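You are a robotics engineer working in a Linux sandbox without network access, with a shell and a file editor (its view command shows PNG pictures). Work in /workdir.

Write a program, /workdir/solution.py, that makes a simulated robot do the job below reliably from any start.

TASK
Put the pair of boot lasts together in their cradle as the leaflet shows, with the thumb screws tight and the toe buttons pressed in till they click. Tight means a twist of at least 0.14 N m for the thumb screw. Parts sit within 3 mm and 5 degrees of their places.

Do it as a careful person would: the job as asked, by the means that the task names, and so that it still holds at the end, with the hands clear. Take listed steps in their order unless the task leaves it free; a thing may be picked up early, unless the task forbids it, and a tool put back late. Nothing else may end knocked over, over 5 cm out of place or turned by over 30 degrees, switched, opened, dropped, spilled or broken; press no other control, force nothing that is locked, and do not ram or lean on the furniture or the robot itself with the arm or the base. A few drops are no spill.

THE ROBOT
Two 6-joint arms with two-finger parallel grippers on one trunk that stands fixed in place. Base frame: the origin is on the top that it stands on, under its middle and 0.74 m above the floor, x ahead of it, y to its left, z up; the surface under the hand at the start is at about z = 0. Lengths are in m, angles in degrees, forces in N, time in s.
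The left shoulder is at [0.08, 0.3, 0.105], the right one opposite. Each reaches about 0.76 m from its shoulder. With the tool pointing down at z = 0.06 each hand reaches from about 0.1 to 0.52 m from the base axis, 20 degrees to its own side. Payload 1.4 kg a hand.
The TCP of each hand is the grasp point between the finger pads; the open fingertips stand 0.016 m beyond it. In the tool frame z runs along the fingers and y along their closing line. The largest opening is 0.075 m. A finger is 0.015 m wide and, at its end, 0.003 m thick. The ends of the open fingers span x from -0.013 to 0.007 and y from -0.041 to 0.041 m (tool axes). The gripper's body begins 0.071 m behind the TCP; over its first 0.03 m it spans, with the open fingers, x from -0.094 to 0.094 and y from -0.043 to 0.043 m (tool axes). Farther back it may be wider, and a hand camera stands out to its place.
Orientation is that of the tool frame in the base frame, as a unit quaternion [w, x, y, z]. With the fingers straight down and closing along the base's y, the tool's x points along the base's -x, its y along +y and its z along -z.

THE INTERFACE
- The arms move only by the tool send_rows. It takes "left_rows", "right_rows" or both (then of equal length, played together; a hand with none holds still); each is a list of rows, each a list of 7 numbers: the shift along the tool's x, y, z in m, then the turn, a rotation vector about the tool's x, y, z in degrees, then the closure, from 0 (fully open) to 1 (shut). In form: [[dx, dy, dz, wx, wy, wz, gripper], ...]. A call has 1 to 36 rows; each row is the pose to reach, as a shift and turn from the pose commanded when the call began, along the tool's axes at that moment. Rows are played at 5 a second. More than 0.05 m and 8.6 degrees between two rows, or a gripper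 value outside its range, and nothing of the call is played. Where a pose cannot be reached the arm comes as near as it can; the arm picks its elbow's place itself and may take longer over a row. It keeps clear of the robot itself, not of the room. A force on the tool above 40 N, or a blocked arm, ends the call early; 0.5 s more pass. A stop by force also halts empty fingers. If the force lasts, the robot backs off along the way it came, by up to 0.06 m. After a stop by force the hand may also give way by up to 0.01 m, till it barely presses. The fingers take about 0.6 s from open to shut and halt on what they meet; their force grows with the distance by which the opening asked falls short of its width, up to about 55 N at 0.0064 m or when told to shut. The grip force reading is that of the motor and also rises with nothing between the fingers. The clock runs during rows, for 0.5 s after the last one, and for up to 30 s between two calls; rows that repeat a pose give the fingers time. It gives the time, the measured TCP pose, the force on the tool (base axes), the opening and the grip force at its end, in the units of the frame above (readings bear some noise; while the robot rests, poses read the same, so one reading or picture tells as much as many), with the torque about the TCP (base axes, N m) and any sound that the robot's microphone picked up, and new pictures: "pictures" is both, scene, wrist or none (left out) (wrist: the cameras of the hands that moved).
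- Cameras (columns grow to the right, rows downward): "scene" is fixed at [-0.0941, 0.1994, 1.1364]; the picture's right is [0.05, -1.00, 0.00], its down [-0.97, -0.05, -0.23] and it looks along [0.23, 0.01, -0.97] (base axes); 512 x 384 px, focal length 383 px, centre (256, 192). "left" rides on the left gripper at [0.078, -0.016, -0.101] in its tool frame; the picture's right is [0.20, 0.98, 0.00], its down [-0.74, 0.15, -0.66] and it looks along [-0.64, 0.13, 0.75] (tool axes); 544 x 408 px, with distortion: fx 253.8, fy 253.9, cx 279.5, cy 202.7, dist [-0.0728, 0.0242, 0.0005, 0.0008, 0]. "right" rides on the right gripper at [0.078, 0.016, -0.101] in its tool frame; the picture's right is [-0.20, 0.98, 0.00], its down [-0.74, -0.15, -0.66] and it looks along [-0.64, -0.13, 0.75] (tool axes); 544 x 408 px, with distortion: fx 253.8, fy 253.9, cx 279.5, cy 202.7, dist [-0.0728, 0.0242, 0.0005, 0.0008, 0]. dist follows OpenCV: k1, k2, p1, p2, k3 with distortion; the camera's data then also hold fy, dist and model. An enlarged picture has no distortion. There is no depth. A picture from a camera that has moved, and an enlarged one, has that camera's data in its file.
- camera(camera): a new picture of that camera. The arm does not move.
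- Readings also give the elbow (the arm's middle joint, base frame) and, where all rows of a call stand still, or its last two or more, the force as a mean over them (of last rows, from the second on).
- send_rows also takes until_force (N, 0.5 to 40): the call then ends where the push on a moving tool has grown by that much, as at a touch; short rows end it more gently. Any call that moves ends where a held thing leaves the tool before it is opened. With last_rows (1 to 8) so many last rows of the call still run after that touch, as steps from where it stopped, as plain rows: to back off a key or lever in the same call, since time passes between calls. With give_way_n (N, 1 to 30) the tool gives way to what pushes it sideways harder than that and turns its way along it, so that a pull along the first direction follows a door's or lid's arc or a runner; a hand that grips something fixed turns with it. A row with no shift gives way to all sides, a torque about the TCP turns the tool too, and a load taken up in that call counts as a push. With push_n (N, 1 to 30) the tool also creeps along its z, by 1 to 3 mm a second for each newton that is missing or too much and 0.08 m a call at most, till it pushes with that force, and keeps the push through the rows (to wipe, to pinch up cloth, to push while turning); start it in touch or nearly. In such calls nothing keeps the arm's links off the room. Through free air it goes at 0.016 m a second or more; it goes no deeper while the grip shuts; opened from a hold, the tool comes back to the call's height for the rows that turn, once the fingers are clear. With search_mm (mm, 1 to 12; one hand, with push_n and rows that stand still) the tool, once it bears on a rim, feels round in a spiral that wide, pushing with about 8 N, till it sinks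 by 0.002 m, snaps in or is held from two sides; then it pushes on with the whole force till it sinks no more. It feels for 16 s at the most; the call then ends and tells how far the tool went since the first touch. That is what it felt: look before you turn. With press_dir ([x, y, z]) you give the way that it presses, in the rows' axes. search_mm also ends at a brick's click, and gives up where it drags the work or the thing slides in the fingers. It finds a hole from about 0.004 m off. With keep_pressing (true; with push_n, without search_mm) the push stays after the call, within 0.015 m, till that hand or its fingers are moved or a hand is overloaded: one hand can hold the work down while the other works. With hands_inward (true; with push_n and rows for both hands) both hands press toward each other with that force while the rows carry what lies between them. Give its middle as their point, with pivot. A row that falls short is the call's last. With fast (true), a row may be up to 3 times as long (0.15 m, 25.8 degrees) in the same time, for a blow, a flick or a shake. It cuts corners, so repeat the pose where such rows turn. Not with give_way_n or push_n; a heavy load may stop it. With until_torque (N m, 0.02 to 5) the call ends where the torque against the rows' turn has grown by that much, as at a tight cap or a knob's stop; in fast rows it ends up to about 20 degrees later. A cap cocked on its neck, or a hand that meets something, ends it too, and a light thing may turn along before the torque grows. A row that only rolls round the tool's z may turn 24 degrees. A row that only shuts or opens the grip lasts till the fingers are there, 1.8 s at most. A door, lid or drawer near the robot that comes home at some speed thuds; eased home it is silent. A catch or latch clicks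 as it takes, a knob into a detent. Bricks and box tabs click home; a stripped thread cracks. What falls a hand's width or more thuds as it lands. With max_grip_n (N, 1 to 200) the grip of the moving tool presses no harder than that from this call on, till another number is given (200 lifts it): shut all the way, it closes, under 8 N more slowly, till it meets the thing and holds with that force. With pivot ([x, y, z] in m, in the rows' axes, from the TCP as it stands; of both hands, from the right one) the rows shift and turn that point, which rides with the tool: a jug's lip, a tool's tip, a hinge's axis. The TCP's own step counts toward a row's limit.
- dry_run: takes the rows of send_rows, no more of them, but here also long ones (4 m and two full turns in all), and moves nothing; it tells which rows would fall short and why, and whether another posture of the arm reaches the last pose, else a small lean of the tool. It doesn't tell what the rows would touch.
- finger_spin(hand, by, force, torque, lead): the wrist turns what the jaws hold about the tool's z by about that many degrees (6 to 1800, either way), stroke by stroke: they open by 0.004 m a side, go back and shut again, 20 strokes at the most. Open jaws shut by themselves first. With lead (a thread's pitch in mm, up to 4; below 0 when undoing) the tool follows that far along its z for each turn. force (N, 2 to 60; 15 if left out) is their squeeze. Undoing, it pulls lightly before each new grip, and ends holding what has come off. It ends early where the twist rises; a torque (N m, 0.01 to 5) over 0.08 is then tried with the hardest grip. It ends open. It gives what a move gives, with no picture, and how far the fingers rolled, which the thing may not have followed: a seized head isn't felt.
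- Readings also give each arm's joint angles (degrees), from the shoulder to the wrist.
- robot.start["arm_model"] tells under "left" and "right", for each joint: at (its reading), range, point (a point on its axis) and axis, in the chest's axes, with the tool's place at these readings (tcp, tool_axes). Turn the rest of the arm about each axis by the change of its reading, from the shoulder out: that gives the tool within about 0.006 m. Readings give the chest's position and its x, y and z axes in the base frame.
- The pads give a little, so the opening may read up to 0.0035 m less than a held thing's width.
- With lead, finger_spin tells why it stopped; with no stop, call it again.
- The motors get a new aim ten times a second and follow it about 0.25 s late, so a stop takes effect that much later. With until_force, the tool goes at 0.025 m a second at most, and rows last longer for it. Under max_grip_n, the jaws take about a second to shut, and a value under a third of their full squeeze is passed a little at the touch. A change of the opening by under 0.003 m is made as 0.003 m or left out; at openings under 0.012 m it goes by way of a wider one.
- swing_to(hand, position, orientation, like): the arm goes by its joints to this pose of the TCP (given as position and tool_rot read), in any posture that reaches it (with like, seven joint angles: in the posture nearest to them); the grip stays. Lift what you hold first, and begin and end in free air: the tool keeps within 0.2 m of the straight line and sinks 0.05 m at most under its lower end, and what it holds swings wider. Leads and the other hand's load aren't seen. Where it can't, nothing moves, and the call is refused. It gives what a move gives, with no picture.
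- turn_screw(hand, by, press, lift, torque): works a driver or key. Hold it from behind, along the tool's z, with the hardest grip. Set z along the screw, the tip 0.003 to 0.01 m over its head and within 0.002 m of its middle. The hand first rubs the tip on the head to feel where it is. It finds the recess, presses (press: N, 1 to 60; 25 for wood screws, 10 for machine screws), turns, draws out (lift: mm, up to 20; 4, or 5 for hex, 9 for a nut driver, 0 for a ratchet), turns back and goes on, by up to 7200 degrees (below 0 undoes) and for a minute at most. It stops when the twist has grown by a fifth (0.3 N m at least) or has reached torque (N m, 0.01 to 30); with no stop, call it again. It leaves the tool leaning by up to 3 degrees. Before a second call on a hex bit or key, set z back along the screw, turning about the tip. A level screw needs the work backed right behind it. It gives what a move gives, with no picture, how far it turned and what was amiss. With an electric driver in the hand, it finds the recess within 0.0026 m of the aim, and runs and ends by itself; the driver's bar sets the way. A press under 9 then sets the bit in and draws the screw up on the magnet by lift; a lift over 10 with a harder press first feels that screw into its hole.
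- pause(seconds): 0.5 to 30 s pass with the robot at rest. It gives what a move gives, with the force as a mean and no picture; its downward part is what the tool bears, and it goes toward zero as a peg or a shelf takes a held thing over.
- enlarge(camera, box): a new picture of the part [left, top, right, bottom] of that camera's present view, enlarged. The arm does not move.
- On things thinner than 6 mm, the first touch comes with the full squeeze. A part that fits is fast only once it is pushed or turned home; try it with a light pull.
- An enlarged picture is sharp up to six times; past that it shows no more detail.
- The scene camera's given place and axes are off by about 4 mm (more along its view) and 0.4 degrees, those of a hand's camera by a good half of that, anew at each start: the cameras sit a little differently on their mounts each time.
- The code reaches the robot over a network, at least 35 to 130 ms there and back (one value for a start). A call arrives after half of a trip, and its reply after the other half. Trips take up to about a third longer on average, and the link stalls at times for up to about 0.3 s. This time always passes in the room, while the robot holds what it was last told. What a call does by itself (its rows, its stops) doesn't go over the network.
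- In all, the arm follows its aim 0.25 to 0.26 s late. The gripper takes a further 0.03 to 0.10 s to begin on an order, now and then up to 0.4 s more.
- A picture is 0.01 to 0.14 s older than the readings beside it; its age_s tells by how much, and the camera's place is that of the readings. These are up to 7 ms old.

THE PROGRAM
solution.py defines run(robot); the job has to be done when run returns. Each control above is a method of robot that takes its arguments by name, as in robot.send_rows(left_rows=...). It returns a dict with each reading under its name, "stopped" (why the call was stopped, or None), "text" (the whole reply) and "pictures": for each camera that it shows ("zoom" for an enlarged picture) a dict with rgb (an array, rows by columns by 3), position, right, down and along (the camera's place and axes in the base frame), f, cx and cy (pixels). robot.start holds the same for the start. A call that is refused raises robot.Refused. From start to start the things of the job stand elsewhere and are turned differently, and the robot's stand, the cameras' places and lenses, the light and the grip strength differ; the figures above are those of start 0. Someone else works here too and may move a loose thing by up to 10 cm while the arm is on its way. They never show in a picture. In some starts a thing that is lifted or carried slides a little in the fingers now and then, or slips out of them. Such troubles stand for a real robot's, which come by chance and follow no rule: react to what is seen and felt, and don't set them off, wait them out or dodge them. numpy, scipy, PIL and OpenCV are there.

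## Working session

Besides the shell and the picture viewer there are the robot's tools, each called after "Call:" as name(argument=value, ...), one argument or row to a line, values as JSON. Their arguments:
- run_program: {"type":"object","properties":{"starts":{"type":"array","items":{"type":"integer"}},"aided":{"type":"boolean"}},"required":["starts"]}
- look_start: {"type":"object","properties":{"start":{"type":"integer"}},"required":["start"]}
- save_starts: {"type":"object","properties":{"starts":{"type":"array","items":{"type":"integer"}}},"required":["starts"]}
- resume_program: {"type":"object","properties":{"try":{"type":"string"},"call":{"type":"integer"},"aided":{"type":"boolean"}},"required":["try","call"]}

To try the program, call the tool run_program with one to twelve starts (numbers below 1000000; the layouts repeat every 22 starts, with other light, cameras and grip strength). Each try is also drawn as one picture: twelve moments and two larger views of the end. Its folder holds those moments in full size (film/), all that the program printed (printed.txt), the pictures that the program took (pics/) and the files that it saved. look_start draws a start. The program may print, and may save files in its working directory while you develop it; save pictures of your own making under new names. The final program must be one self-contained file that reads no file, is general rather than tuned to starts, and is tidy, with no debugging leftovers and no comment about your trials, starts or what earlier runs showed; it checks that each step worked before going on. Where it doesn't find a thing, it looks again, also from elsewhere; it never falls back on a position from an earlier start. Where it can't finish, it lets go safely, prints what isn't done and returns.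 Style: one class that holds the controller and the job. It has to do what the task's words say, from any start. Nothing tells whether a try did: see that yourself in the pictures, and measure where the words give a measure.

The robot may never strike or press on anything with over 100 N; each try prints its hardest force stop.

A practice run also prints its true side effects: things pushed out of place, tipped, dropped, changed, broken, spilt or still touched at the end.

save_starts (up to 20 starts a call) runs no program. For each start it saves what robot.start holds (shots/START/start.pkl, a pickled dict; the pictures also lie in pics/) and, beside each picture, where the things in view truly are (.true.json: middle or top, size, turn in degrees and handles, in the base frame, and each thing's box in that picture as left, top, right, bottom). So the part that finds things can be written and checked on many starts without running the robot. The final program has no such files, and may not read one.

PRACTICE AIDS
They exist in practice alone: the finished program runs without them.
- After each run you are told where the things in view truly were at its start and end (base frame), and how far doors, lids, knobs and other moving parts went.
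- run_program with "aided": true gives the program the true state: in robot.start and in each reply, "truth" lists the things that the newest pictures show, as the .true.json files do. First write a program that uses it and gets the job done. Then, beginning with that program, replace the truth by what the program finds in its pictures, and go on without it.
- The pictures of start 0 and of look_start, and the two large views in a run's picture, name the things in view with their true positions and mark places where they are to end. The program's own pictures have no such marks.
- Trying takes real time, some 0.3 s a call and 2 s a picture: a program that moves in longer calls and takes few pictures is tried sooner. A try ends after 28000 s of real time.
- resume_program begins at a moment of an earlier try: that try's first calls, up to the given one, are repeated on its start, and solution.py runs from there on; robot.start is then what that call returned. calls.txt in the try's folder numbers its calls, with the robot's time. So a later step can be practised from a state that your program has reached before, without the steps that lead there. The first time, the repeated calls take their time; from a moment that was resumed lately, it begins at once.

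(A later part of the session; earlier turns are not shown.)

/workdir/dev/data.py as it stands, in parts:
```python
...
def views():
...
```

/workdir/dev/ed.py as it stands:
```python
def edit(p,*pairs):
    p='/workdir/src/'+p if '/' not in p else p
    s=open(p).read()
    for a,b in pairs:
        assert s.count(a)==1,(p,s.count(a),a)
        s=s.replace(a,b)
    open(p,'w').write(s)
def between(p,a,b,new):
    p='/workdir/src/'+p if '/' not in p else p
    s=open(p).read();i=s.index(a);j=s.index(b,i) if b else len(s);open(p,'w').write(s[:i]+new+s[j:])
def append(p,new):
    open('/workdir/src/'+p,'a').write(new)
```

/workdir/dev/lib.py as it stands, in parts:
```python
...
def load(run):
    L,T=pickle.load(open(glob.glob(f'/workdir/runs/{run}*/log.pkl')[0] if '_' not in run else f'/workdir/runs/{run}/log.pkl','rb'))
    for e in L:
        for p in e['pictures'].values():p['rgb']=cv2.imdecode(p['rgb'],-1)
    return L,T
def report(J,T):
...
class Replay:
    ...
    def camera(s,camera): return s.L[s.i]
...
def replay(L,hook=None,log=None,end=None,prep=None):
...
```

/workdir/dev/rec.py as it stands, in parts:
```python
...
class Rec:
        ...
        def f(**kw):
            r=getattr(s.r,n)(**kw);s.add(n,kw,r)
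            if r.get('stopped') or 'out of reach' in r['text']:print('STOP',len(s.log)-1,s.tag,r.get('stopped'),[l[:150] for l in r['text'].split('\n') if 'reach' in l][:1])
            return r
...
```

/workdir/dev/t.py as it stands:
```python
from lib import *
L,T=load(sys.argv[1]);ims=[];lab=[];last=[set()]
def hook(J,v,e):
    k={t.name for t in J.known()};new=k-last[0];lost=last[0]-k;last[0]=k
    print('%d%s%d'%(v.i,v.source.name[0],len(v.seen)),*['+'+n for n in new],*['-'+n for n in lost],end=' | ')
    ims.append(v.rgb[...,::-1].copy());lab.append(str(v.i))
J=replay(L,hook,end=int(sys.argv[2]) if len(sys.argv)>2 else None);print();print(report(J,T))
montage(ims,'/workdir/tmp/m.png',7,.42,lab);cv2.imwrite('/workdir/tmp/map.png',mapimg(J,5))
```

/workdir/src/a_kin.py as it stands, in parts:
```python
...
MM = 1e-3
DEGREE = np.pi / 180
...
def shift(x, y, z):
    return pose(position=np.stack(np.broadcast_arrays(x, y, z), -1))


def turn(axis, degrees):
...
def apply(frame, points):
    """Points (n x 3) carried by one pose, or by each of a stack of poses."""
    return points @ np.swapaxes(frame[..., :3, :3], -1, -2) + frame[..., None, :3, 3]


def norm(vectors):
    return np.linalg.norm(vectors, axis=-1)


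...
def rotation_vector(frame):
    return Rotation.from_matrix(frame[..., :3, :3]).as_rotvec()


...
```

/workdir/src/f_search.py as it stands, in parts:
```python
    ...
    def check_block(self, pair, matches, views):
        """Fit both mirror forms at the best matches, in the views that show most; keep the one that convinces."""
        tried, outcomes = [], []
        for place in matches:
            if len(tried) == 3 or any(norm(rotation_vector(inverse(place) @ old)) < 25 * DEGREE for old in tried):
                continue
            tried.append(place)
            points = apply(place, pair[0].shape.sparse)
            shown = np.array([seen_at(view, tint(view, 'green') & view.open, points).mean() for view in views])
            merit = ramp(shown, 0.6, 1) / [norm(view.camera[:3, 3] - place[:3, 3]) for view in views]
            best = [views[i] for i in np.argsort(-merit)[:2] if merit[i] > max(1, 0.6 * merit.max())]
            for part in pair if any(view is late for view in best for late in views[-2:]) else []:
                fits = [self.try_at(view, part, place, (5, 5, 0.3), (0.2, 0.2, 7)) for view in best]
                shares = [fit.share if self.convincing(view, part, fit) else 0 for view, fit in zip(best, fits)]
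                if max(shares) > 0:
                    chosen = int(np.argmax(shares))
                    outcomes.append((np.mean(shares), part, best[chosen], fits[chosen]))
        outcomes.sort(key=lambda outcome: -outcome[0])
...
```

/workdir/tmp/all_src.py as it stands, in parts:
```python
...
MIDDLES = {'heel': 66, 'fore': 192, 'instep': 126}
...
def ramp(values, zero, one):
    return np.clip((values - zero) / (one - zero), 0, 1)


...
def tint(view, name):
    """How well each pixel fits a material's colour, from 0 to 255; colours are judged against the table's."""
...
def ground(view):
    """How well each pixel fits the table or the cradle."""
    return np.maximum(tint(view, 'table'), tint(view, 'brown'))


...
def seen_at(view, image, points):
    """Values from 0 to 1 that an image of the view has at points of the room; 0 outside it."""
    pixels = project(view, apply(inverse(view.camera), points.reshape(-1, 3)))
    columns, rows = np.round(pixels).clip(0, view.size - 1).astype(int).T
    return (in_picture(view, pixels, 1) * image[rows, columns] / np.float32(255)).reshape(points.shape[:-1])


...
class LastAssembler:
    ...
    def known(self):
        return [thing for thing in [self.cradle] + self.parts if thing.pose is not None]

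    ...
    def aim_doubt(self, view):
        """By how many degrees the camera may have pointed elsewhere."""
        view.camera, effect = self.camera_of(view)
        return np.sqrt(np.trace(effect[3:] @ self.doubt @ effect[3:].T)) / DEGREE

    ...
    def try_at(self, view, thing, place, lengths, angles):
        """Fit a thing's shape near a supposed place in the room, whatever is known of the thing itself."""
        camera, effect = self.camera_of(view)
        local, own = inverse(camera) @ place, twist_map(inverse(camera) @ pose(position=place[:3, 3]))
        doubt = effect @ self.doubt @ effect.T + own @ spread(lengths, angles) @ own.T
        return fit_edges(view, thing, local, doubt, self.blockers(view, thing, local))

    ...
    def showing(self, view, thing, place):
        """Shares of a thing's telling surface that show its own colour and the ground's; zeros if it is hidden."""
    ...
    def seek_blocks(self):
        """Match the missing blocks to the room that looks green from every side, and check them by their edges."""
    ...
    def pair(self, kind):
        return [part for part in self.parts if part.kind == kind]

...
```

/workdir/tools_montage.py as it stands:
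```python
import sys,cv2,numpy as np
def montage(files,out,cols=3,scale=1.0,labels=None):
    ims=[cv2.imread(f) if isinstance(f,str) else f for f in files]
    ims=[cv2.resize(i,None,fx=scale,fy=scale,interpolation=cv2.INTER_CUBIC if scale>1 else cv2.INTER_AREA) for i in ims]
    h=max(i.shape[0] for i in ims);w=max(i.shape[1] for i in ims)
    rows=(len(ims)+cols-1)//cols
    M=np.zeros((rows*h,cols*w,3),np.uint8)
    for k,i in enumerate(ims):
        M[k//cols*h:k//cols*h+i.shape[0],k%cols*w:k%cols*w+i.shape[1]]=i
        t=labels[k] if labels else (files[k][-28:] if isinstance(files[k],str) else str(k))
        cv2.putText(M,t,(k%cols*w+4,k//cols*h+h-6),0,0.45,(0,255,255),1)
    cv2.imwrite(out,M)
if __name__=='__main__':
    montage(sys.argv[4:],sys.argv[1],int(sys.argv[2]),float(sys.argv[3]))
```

View /workdir/start0/pics/000_scene.png

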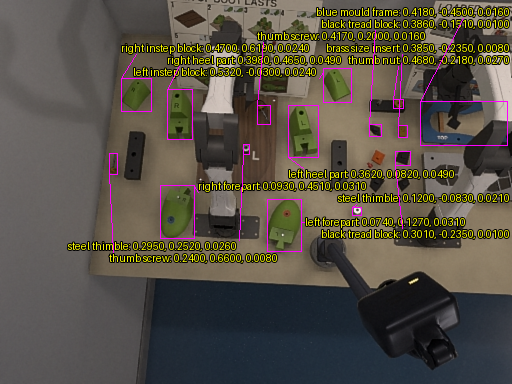

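```bash
cd /workdir/dev; export OMP_NUM_THREADS=1 OPENBLAS_NUM_THREADS=1; cat > t5.py <<'E'
from lib import *
L,T=load(sys.argv[1]);last=[set()]
import types
_bm=best_matches
def best_matches(maps,w,p,yaws):
    for m in _bm(maps,w,p,yaws):
        if len(yaws)==36 and m[0][0]>.25:print('  m %.2f'%m[0][0],(m[0][1][:2,3]*1000).round(),round(rotation_vector(m[0][1])[2]/DEGREE),end=';')
        yield m
def hook(J,v,e):
    k={t.name for t in J.known()};new=k-last[0];lost=last[0]-k;last[0]=k
    print('\n== %d%s%d doubt %.1f'%(v.i,v.source.name[0],len(v.seen),J.aim_doubt(v)),*['+'+n for n in new],*['-'+n for n in lost])
J=replay(L,hook,log=lambda *a:a[0] in MIDDLES and print('\n  LOG',*a),end=int(sys.argv[2]) if len(sys.argv)>2 else None);print();print(report(J,T))
E
time python3 t5.py 013_start11 45
```

```text
== 5s0 doubt 0.6 +cradle

  LOG instep [('l', 0.42), ('r', 0.42)]

== 7l1 doubt 0.7 +left button +left thimble +right button

== 12l3 doubt 0.6

  LOG fore [('l', 0.83), ('r', 0.58)]

== 15l3 doubt 0.6 +left fore

== 17l1 doubt 0.6

== 20l2 doubt 0.7 +left screw

== 24l5 doubt 0.5

== 26l2 doubt 0.6

== 28l2 doubt 0.6 +right thimble

== 31l2 doubt 0.6

== 33l2 doubt 0.6

  LOG heel [('l', 0.78), ('r', 0.44)]

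== 35l3 doubt 0.5 +left heel

== 37l5 doubt 0.5

  LOG heel [('r', 0.83), ('r', 0.62), ('l', 0.57), ('l', 0.41)]

  LOG instep [('r', 0.2)]

== 40r6 doubt 0.4 +right heel

  LOG instep [('r', 0.21)]

== 42r4 doubt 0.4

  LOG instep [('l', 0.22)]

== 44r5 doubt 0.3

cradle [341. 280.   0.] sd [1.  1.3] wall 0.702; lf [6 0 0] -0.2; lh [ 6 -1  0] -0.1; li MISSING; rf MISSING; rh [6 2 0] -0.2; ri MISSING; ls [4 1 0] tilt 82/81; right screw MISSING; lt [7 0 0] tilt 1/0; rt [7 3 0] tilt 0/0; lb [5 0 0] tilt 97/90; rb [ 7  1 -1] tilt 86/90
real	0m20.233s
user	0m19.381s
sys	0m0.692s
```

```bash
cd /workdir/dev; export OMP_NUM_THREADS=1 OPENBLAS_NUM_THREADS=1; cat > t5.py <<'E'
import lib
from lib import *
L,T=load(sys.argv[1]);last=[set()];ev=[None];ims=[];lab=[]
_bm=best_matches
def bm(maps,w,p,yaws):
    if len(yaws)==36:ev[0]=maps.copy()
    for m in _bm(maps,w,p,yaws):
        if len(yaws)==36 and m[0][0]>.3:print(' m%.2f'%m[0][0],(m[0][1][:2,3]*1000).round(),round(rotation_vector(m[0][1])[2]/DEGREE),end=';')
        yield m
lib.best_matches=bm
def hook(J,v,e):
    k={t.name for t in J.known()};new=k-last[0];lost=last[0]-k;last[0]=k
    print('\n== %d%s%d doubt %.1f'%(v.i,v.source.name[0],len(v.seen),J.aim_doubt(v)),*['+'+n for n in new],*['-'+n for n in lost])
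    if v.i in eval(sys.argv[3]):
        ims.append(v.rgb[...,::-1].copy());lab.append(str(v.i))
        ims.append(cv2.cvtColor(tint(v,'green'),cv2.COLOR_GRAY2BGR));ims[-1][...,2]=tint(v,'pale');ims[-1][...,0]=ground(v);lab.append('')
        m=np.vstack([np.hstack([np.uint8((ev[0][k][::-1,::-1][:, :140]+1)*127) for k in ks]) for ks in ((0,1),(2,3))]);ims.append(cv2.resize(cv2.applyColorMap(m,cv2.COLORMAP_JET),(544,408),interpolation=0));lab.append('')
J=replay(L,hook,log=lambda *a:a[0] in MIDDLES and print('\n  LOG',*a),end=int(sys.argv[2]));print();print(report(J,T))
montage(ims,'/workdir/tmp/m.png',3,.9,lab)
E
rm -f ../tmp/m.png; time python3 t5.py 013_start11 34 '[7,31,33]'
```

```text
== 5s0 doubt 0.6 +cradle
 m0.90 [464.  82.] -30; m0.65 [296. 458.] 160; m0.45 [400. 114.] 160; m0.39 [328. 522.] 70; m0.91 [488.  74.] -10; m0.66 [560. 178.] 0; m0.62 [296. 482.] -150; m0.49 [560.  66.] 10; m1.79 [536.  58.] -20; m1.49 [584. 178.] -50; m0.93 [232. 594.] 80; m0.88 [264. 482.] 90;
  LOG instep [('l', 0.42), ('r', 0.42)]

== 7l1 doubt 0.7 +left thimble +right button +left button
 m0.90 [464.  82.] -30; m0.77 [312. 458.] 170; m0.69 [408. 530.] 40; m0.49 [264.  98.] -30; m0.92 [496.  66.] -10; m0.83 [424. 554.] 40; m0.67 [312. 474.] 170; m0.66 [568. 178.] -10; m1.80 [536.  58.] -20; m1.58 [448. 570.] 70; m1.55 [560. 394.] -40; m1.50 [584. 178.] -50;
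== 12l3 doubt 0.6
 m0.89 [464.  82.] -30; m0.87 [320. 458.] 180; m0.71 [248.  98.] -160; m0.71 [408. 530.] 40; m0.91 [496.  66.] -10; m0.83 [416. 546.] 50; m0.79 [248.  66.] 160;
  LOG fore [('l', 0.83), ('r', 0.58)]
 m0.89 [472.  82.] -30; m0.88 [320. 458.] 180; m0.70 [408. 530.] 40; m0.46 [408. 114.] 160; m0.92 [496.  74.] -30; m0.83 [416. 546.] 40; m0.74 [296. 474.] 50; m0.60 [576. 370.] -60; m1.79 [536.  58.] -20; m1.58 [448. 570.] 60; m1.56 [568. 378.] -30; m1.28 [592. 146.] -30;
== 15l3 doubt 0.6 +left fore
 m0.91 [320. 458.] 180; m0.89 [464.  82.] -30; m0.67 [424. 554.] 20; m0.65 [ 88. 538.] 150; m0.91 [496.  74.] -30; m0.90 [416. 546.] 30; m0.78 [320. 458.] -160; m0.61 [ 88. 546.] -40; m1.78 [536.  50.] -20; m1.76 [448. 570.] 30; m1.56 [568. 378.] -30; m1.28 [592. 146.] -30;
== 17l1 doubt 0.6
 m0.92 [320. 458.] 180; m0.91 [464.  82.] -30; m0.66 [424. 554.] 20; m0.65 [ 88. 538.] 150; m0.98 [488.  74.] -30; m0.90 [416. 546.] 30; m0.78 [480. -46.] -40; m0.78 [312. 458.] 180; m1.79 [536.  50.] -20; m1.77 [448. 570.] 30; m1.60 [504. -54.] -50; m1.54 [568. 378.] -30;
== 20l2 doubt 0.7 +left screw
 m0.93 [320. 458.] 180; m0.92 [464.  82.] -30; m0.67 [424. 554.] 20; m0.66 [472. -30.] -40; m0.92 [472.  74.] -30; m0.90 [416. 546.] 30; m0.87 [488. -38.] -20; m0.77 [312. 458.] 180; m1.78 [504. -54.] -50; m1.77 [448. 570.] 30; m1.47 [576. 378.] -30; m1.45 [520.  50.] -20;
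== 24l5 doubt 0.5
 m0.93 [320. 458.] 180; m0.91 [456.  82.] -30; m0.67 [424. 554.] 20; m0.66 [ 88. 538.] 150; m0.91 [472.  74.] -30; m0.90 [416. 546.] 30; m0.84 [480. -38.] -10; m0.77 [312. 458.] 180; m1.77 [456. 570.] 30; m1.67 [504. -46.] -40; m1.47 [576. 378.] -30; m1.44 [520.  50.] -20;
== 26l2 doubt 0.6
 m1.05 [320. 458.] 180; m0.91 [464.  82.] -30; m0.70 [ 96. 538.] 150; m0.66 [424. 554.] 20; m0.91 [472.  74.] -30; m0.87 [416. 554.] 30; m0.87 [312. 458.] 180; m0.84 [480. -38.] -10; m1.75 [448. 562.] 20; m1.68 [504. -46.] -40; m1.47 [576. 378.] -30; m1.45 [528.  50.] -20;
== 28l2 doubt 0.6 +right thimble
 m1.05 [320. 458.] 180; m0.91 [464.  82.] -30; m0.90 [ 72. 562.] -50; m0.66 [424. 554.] 20; m0.98 [ 72. 562.] 130; m0.91 [472.  74.] -30; m0.87 [416. 554.] 30; m0.87 [312. 458.] 180; m1.75 [448. 562.] 20; m1.67 [504. -46.] -40; m1.46 [576. 378.] -30; m1.45 [520.  50.] -20;
== 31l2 doubt 0.6
 m1.03 [312. 458.] 180; m0.93 [ 72. 562.] -50; m0.92 [464.  82.] -30; m0.66 [424. 554.] 20; m1.03 [ 72. 562.] 130; m0.92 [472.  74.] -30; m0.87 [416. 554.] 30; m0.86 [312. 458.] 180; m1.74 [440. 562.] 20; m1.68 [504. -46.] -40; m1.50 [568. 378.] -30; m1.46 [520.  50.] -20;
== 33l2 doubt 0.6

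cradle [341. 281.   0.] sd [1.1 2.3] wall 0.702; lf [7 0 0] -0.0; lh MISSING; li MISSING; rf MISSING; rh MISSING; ri MISSING; ls [5 1 1] tilt 82/81; right screw MISSING; lt [7 1 0] tilt 1/0; rt [6 3 0] tilt 0/0; lb [6 1 0] tilt 97/90; rb [ 7  2 -1] tilt 86/90
real	0m14.247s
user	0m13.572s
sys	0m0.478s
```

View /workdir/tmp/m.png

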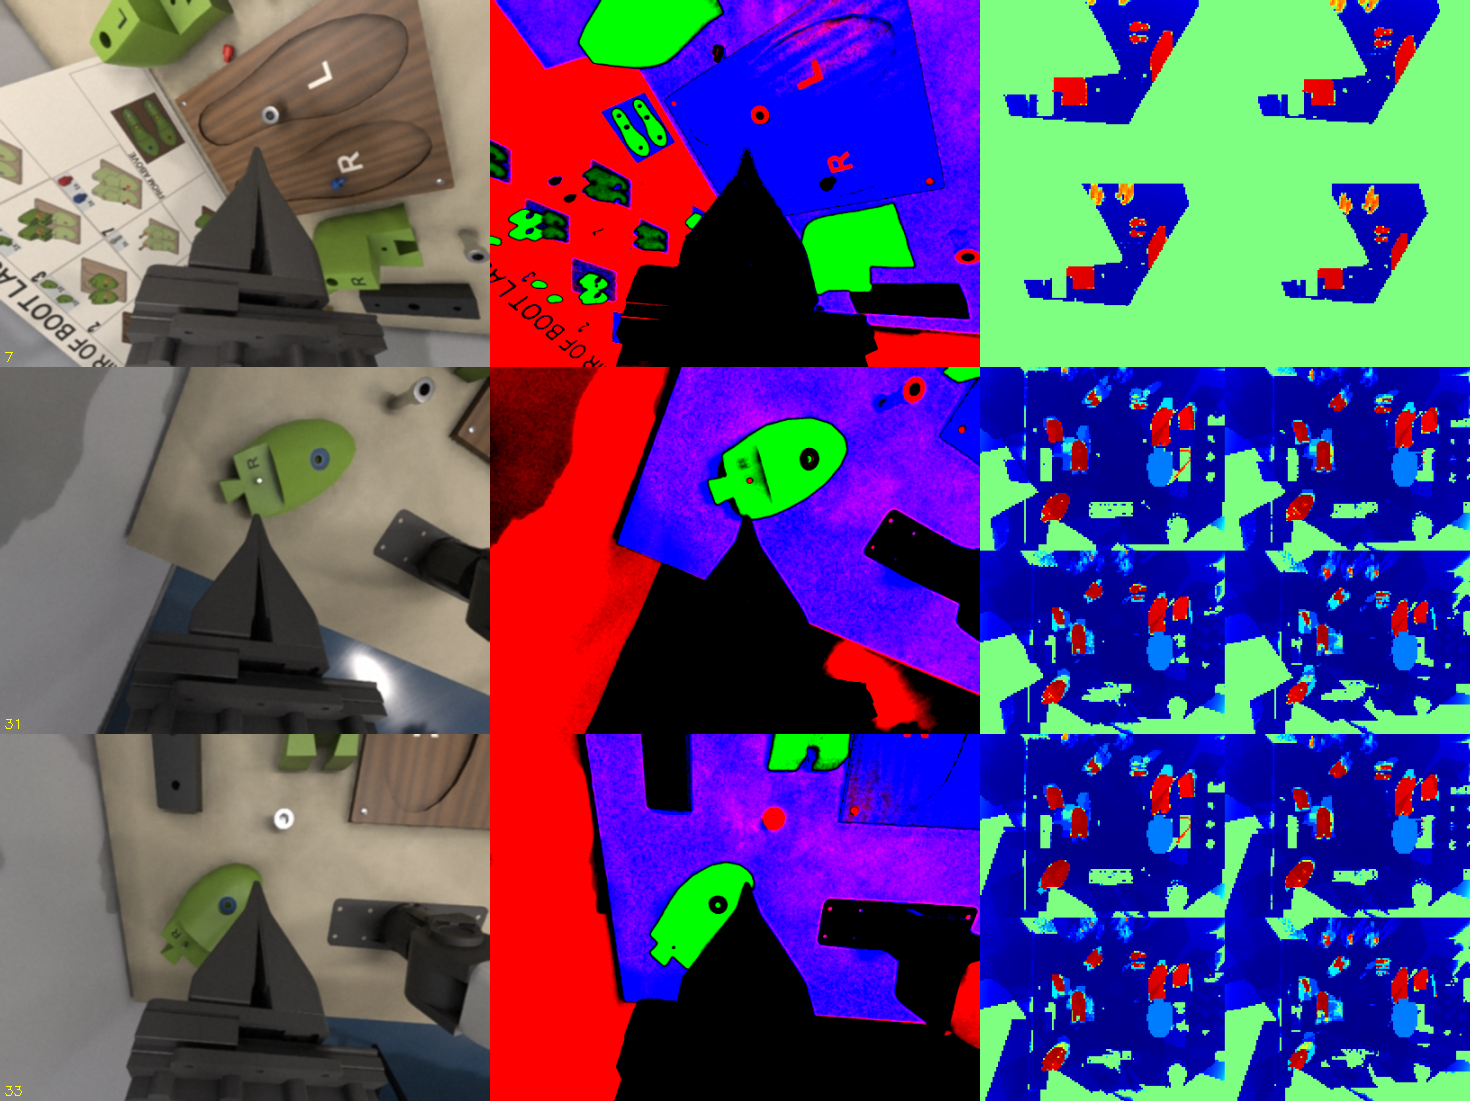

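```bash
cd /workdir/dev; export OMP_NUM_THREADS=1 OPENBLAS_NUM_THREADS=1; cat > t6.py <<'E'
import lib
from lib import *
L,T=load('013_start11')
J=replay(L,end=32)
pickle.dump((J.views[-1].rgb,),open('/workdir/tmp/v.pkl','wb'))
cb=J.check_block
def c(pair,matches,views):
    print(pair[0].kind,[((m[:2,3]*1000).round().tolist(),round(rotation_vector(m)[2]/DEGREE)) for m in matches[:12]]);return cb(pair,matches,views)
J.check_block=c;J.log=print
J.seek_blocks()
v=J.views[-1];p=J.parts[1]
for yaw in (-65,-55,-45,-35,-25):
  for d in (0,8,16):
    t=time.time();f=J.try_at(v,p,shift(.073+d*MM,.556,0)@turn(Z,yaw),(5,5,.3),(.2,.2,7));print(yaw,d,round(f.share,2),J.showing(v,p,f.place),round(time.time()-t,2))
E
python3 t6.py
```

```text
heel [([320.0, 458.0], 180), ([312.0, 450.0], 170), ([312.0, 450.0], -170), ([312.0, 450.0], 0), ([312.0, 458.0], 160), ([312.0, 450.0], -10), ([312.0, 450.0], 10), ([328.0, 450.0], -20), ([312.0, 450.0], -160), ([320.0, 466.0], 150), ([312.0, 450.0], 20)]
heel [([464.0, 82.0], -30), ([456.0, 82.0], -20), ([456.0, 82.0], -10), ([464.0, 82.0], -40), ([456.0, 82.0], 0), ([432.0, 90.0], 180), ([432.0, 82.0], -170), ([456.0, 82.0], 10), ([472.0, 74.0], -50), ([432.0, 82.0], -160), ([440.0, 90.0], 20), ([448.0, 82.0], 170)]
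heel [([72.0, 562.0], -50), ([72.0, 562.0], -40), ([80.0, 554.0], -60), ([72.0, 554.0], -30), ([80.0, 554.0], -70), ([80.0, 562.0], 120), ([88.0, 546.0], -20), ([80.0, 562.0], 130), ([72.0, 562.0], 150), ([80.0, 554.0], 140), ([72.0, 570.0], 110), ([72.0, 554.0], -80)]
heel [([424.0, 554.0], 20), ([424.0, 554.0], 30), ([424.0, 554.0], 10), ([424.0, 554.0], 40), ([424.0, 554.0], 0), ([424.0, 554.0], 50), ([408.0, 554.0], -170), ([424.0, 554.0], -10), ([424.0, 554.0], 60), ([408.0, 554.0], -160), ([408.0, 554.0], 180), ([408.0, 546.0], -150)]
fore [([72.0, 562.0], 130), ([72.0, 562.0], -50), ([80.0, 554.0], -40), ([72.0, 562.0], 120), ([80.0, 554.0], -60), ([72.0, 562.0], 140), ([80.0, 554.0], -30), ([80.0, 554.0], -70), ([72.0, 562.0], 110), ([72.0, 562.0], 150), ([80.0, 554.0], 100), ([80.0, 554.0], -20)]
fore [([472.0, 74.0], -30), ([472.0, 74.0], -20), ([472.0, 74.0], -40), ([456.0, 82.0], -10), ([480.0, 74.0], -50), ([464.0, 74.0], 170), ([472.0, 74.0], 150), ([472.0, 74.0], 160), ([480.0, 82.0], -60), ([472.0, 74.0], 0), ([472.0, 74.0], 140), ([464.0, 82.0], 180)]
fore [([416.0, 554.0], 30), ([424.0, 554.0], 20), ([416.0, 554.0], 10), ([432.0, 562.0], 40), ([424.0, 554.0], 0), ([432.0, 554.0], 180), ([424.0, 554.0], 50), ([440.0, 554.0], -10), ([424.0, 554.0], -170), ([432.0, 554.0], 170), ([416.0, 554.0], -150), ([440.0, 554.0], -20)]
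fore [([312.0, 458.0], 180), ([312.0, 450.0], -20), ([312.0, 458.0], -10), ([304.0, 450.0], 170), ([304.0, 450.0], 0), ([312.0, 450.0], -170), ([312.0, 450.0], 160), ([312.0, 450.0], 10), ([312.0, 458.0], 150), ([312.0, 450.0], -160), ([312.0, 450.0], -30), ([312.0, 450.0], 20)]
instep [([448.0, 562.0], 20), ([448.0, 562.0], 10), ([448.0, 570.0], 30), ([448.0, 570.0], 40), ([448.0, 562.0], 0), ([448.0, 570.0], 50), ([448.0, 570.0], 60), ([448.0, 570.0], 70), ([448.0, 570.0], 80), ([448.0, 562.0], -10), ([448.0, 570.0], 90), ([448.0, 570.0], 100)]
instep [([504.0, -46.0], -40), ([504.0, -46.0], -30), ([504.0, -54.0], -50), ([504.0, -46.0], -10), ([504.0, -54.0], -20), ([504.0, -46.0], 0), ([504.0, -46.0], 10), ([504.0, -54.0], -60), ([504.0, -46.0], -70), ([504.0, -46.0], 20), ([504.0, -46.0], -80), ([504.0, -46.0], -100)]
instep [([576.0, 378.0], -30), ([576.0, 378.0], -20), ([576.0, 378.0], -40), ([576.0, 378.0], -10), ([576.0, 378.0], 0), ([576.0, 378.0], 10), ([568.0, 378.0], -50), ([568.0, 386.0], 30), ([568.0, 386.0], 40), ([576.0, 378.0], 50), ([568.0, 378.0], -60), ([576.0, 378.0], 20)]
instep [([520.0, 50.0], -20), ([520.0, 50.0], -10), ([520.0, 50.0], 0), ([504.0, 58.0], -50), ([512.0, 58.0], -40), ([520.0, 58.0], -30), ([528.0, 50.0], 10), ([512.0, 58.0], 50), ([512.0, 66.0], 60), ([512.0, 58.0], 40), ([512.0, 58.0], -60), ([520.0, 58.0], 20)]
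-65 0 0.72 (np.float32(0.8889684), np.float32(0.0)) 0.03
-65 8 0.72 (np.float32(0.8905029), np.float32(0.0)) 0.03
-65 16 0.22 (np.float32(0.72287035), np.float32(0.16745587)) 0.03
-55 0 0.72 (np.float32(0.88975275), np.float32(0.0)) 0.03
-55 8 0.71 (np.float32(0.88975275), np.float32(0.0)) 0.03
-55 16 0.72 (np.float32(0.88975275), np.float32(0.0)) 0.04
-45 0 0.72 (np.float32(0.88975275), np.float32(0.0)) 0.03
-45 8 0.71 (np.float32(0.88975275), np.float32(0.0)) 0.03
-45 16 0.71 (np.float32(0.88975275), np.float32(0.0)) 0.04
-35 0 0.72 (np.float32(0.88975275), np.float32(0.0)) 0.03
-35 8 0.71 (np.float32(0.88975275), np.float32(0.0)) 0.03
-35 16 0.71 (np.float32(0.88939476), np.float32(0.0)) 0.03
-25 0 0.72 (np.float32(0.88939476), np.float32(0.0)) 0.02
-25 8 0.71 (np.float32(0.88939476), np.float32(0.0)) 0.02
-25 16 0.16 (np.float32(0.737141), np.float32(0.1493776)) 0.03
```

```bash
cd /workdir/dev; export OMP_NUM_THREADS=1 OPENBLAS_NUM_THREADS=1; cat > t6.py <<'E'
import lib
from lib import *
L,T=load('013_start11')
J=replay(L,end=32)
p=J.parts[1];place=shift(.072,.562,0)@turn(Z,-50)
for v in J.views[-4:]:
    pts=apply(place,p.shape.sparse)
    print(v.i,seen_at(v,tint(v,'green')&v.open,pts).mean(),seen_at(v,tint(v,'green'),pts).mean(),seen_at(v,v.open,pts).mean(),norm(v.camera[:3,3]-place[:3,3]),J.aim_doubt(v))
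cv2.imwrite('/workdir/tmp/m.png',np.hstack([v.rgb[...,::-1]//2+v.open[...,None]//3,v.rgb[...,::-1]]))
E
python3 t6.py
```

```text
24 0.0 0.0 0.0 0.5862411513992017 0.5701966883095227
26 0.0 0.0 0.0 0.6565888270003959 0.6072793762931774
28 0.34566 0.4689145 0.3707165 0.44536115176215396 0.6104689786951207
31 0.7387209 0.77719134 0.92523366 0.29277726220109884 0.6492366169088756
```

View /workdir/tmp/m.png

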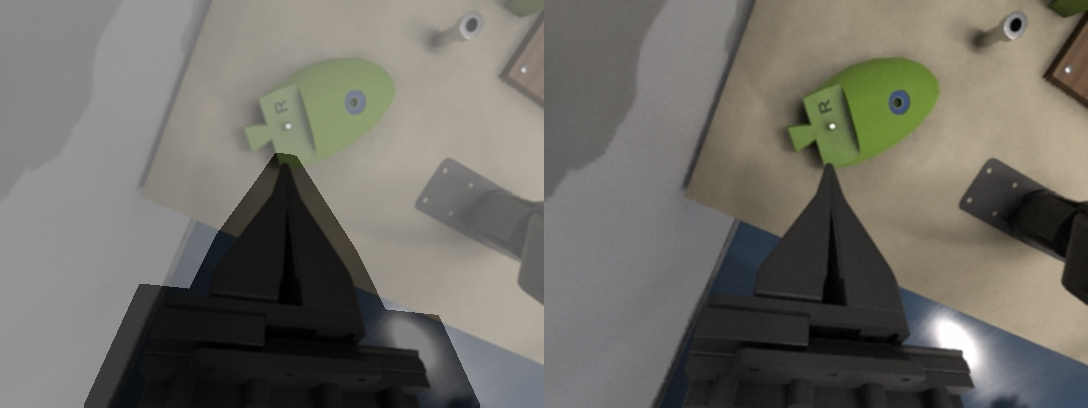

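```bash
cd /workdir/dev; export OMP_NUM_THREADS=1 OPENBLAS_NUM_THREADS=1; cat > e.py <<'E'
from ed import *
edit('f_search.py',("merit = ramp(shown, 0.6, 1) /","merit = ramp(shown, 0.45, 0.85) /"),("if len(tried) == 3 or","if len(tried) == 5 or"),
("points = apply(place, pair[0].shape.sparse)","points = apply(place, 0.85 * pair[0].shape.sparse)"))
E
python3 e.py; for r in "013_start11 84" 012_start16 011_start13 011_start7 011_start8; do python3 t.py $r; done
```

```text
5s0 +cradle | 7l1 +left button +right button +left thimble | 12l3 +right heel | 15l4 +left fore | 17l2 | 20l2 +left screw | 24l6 | 26l2 | 28l3 +right thimble | 31l2 +right fore | 33l4 | 35l3 +left heel | 37l5 | 40r7 | 42r4 | 44r6 | 46r3 +left instep | 49r1 | 52r4 | 54r0 | 56r4 | 58r3 | 60r4 | 62r4 | 64r6 | 68l5 | 70l3 +right instep | 72l1 | 74l4 | 76l2 | 78l5 | 80l3 +right screw | 
cradle [341. 280.  -0.] sd [0.9 1. ] wall 0.694; lf [5 0 0] -0.3; lh [ 5 -1  0] -0.3; li [ 5 -2  0] -0.4; rf [7 3 0] -0.6; rh [7 1 0] -0.3; ri [8 2 0] -0.6; ls [5 2 0] tilt 81/81; rs [ 6  2 -5] tilt 73/81; lt [6 0 0] tilt 1/0; rt [7 2 0] tilt 0/0; lb [5 0 0] tilt 97/90; rb [ 7  0 -1] tilt 87/90
5s0 +cradle | 7l0 | 9l1 +left heel +left fore +right heel | 11l4 | 13l3 | 15l2 | 17l2 | 19l2 | 21l0 | 23l0 | 25l0 +left button | 27l3 | 29l0 +left instep +left thimble | 32l2 +right instep | 35l3 +left screw | 38l3 | 41l2 | 45r0 | 47r0 | 49r2 | 51r0 | 
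cradle [325. 382.  -0.] sd [1.3 1.7] wall 0.790; lf [-10   2   0] 0.5; lh [-10   2   0] -0.2; li [-10   2   0] -0.2; rf MISSING; rh [-11   2   0] 0.3; ri [-10   0   0] -1.0; ls [-10   2  -3] tilt 81/81; right screw MISSING; lt [-10   2   0] tilt 1/0; right thimble MISSING; lb [-10   2  -1] tilt 85/90; right button MISSING
5s0 +cradle | 
cradle [335. 276.  -0.] sd [8.2 8. ] wall 0.670; lf MISSING; lh MISSING; li MISSING; rf MISSING; rh MISSING; ri MISSING; left screw MISSING; right screw MISSING; left thimble MISSING; right thimble MISSING; left button MISSING; right button MISSING
5s0 +cradle | 
cradle [280. 141.  -0.] sd [8.9 8.7] wall 0.534; lf MISSING; lh MISSING; li MISSING; rf MISSING; rh MISSING; ri MISSING; left screw MISSING; right screw MISSING; left thimble MISSING; right thimble MISSING; left button MISSING; right button MISSING
5s0 +cradle | 
cradle [335. 280.  -0.] sd [8.4 8.7] wall 0.686; lf MISSING; lh MISSING; li MISSING; rf MISSING; rh MISSING; ri MISSING; left screw MISSING; right screw MISSING; left thimble MISSING; right thimble MISSING; left button MISSING; right button MISSING
```

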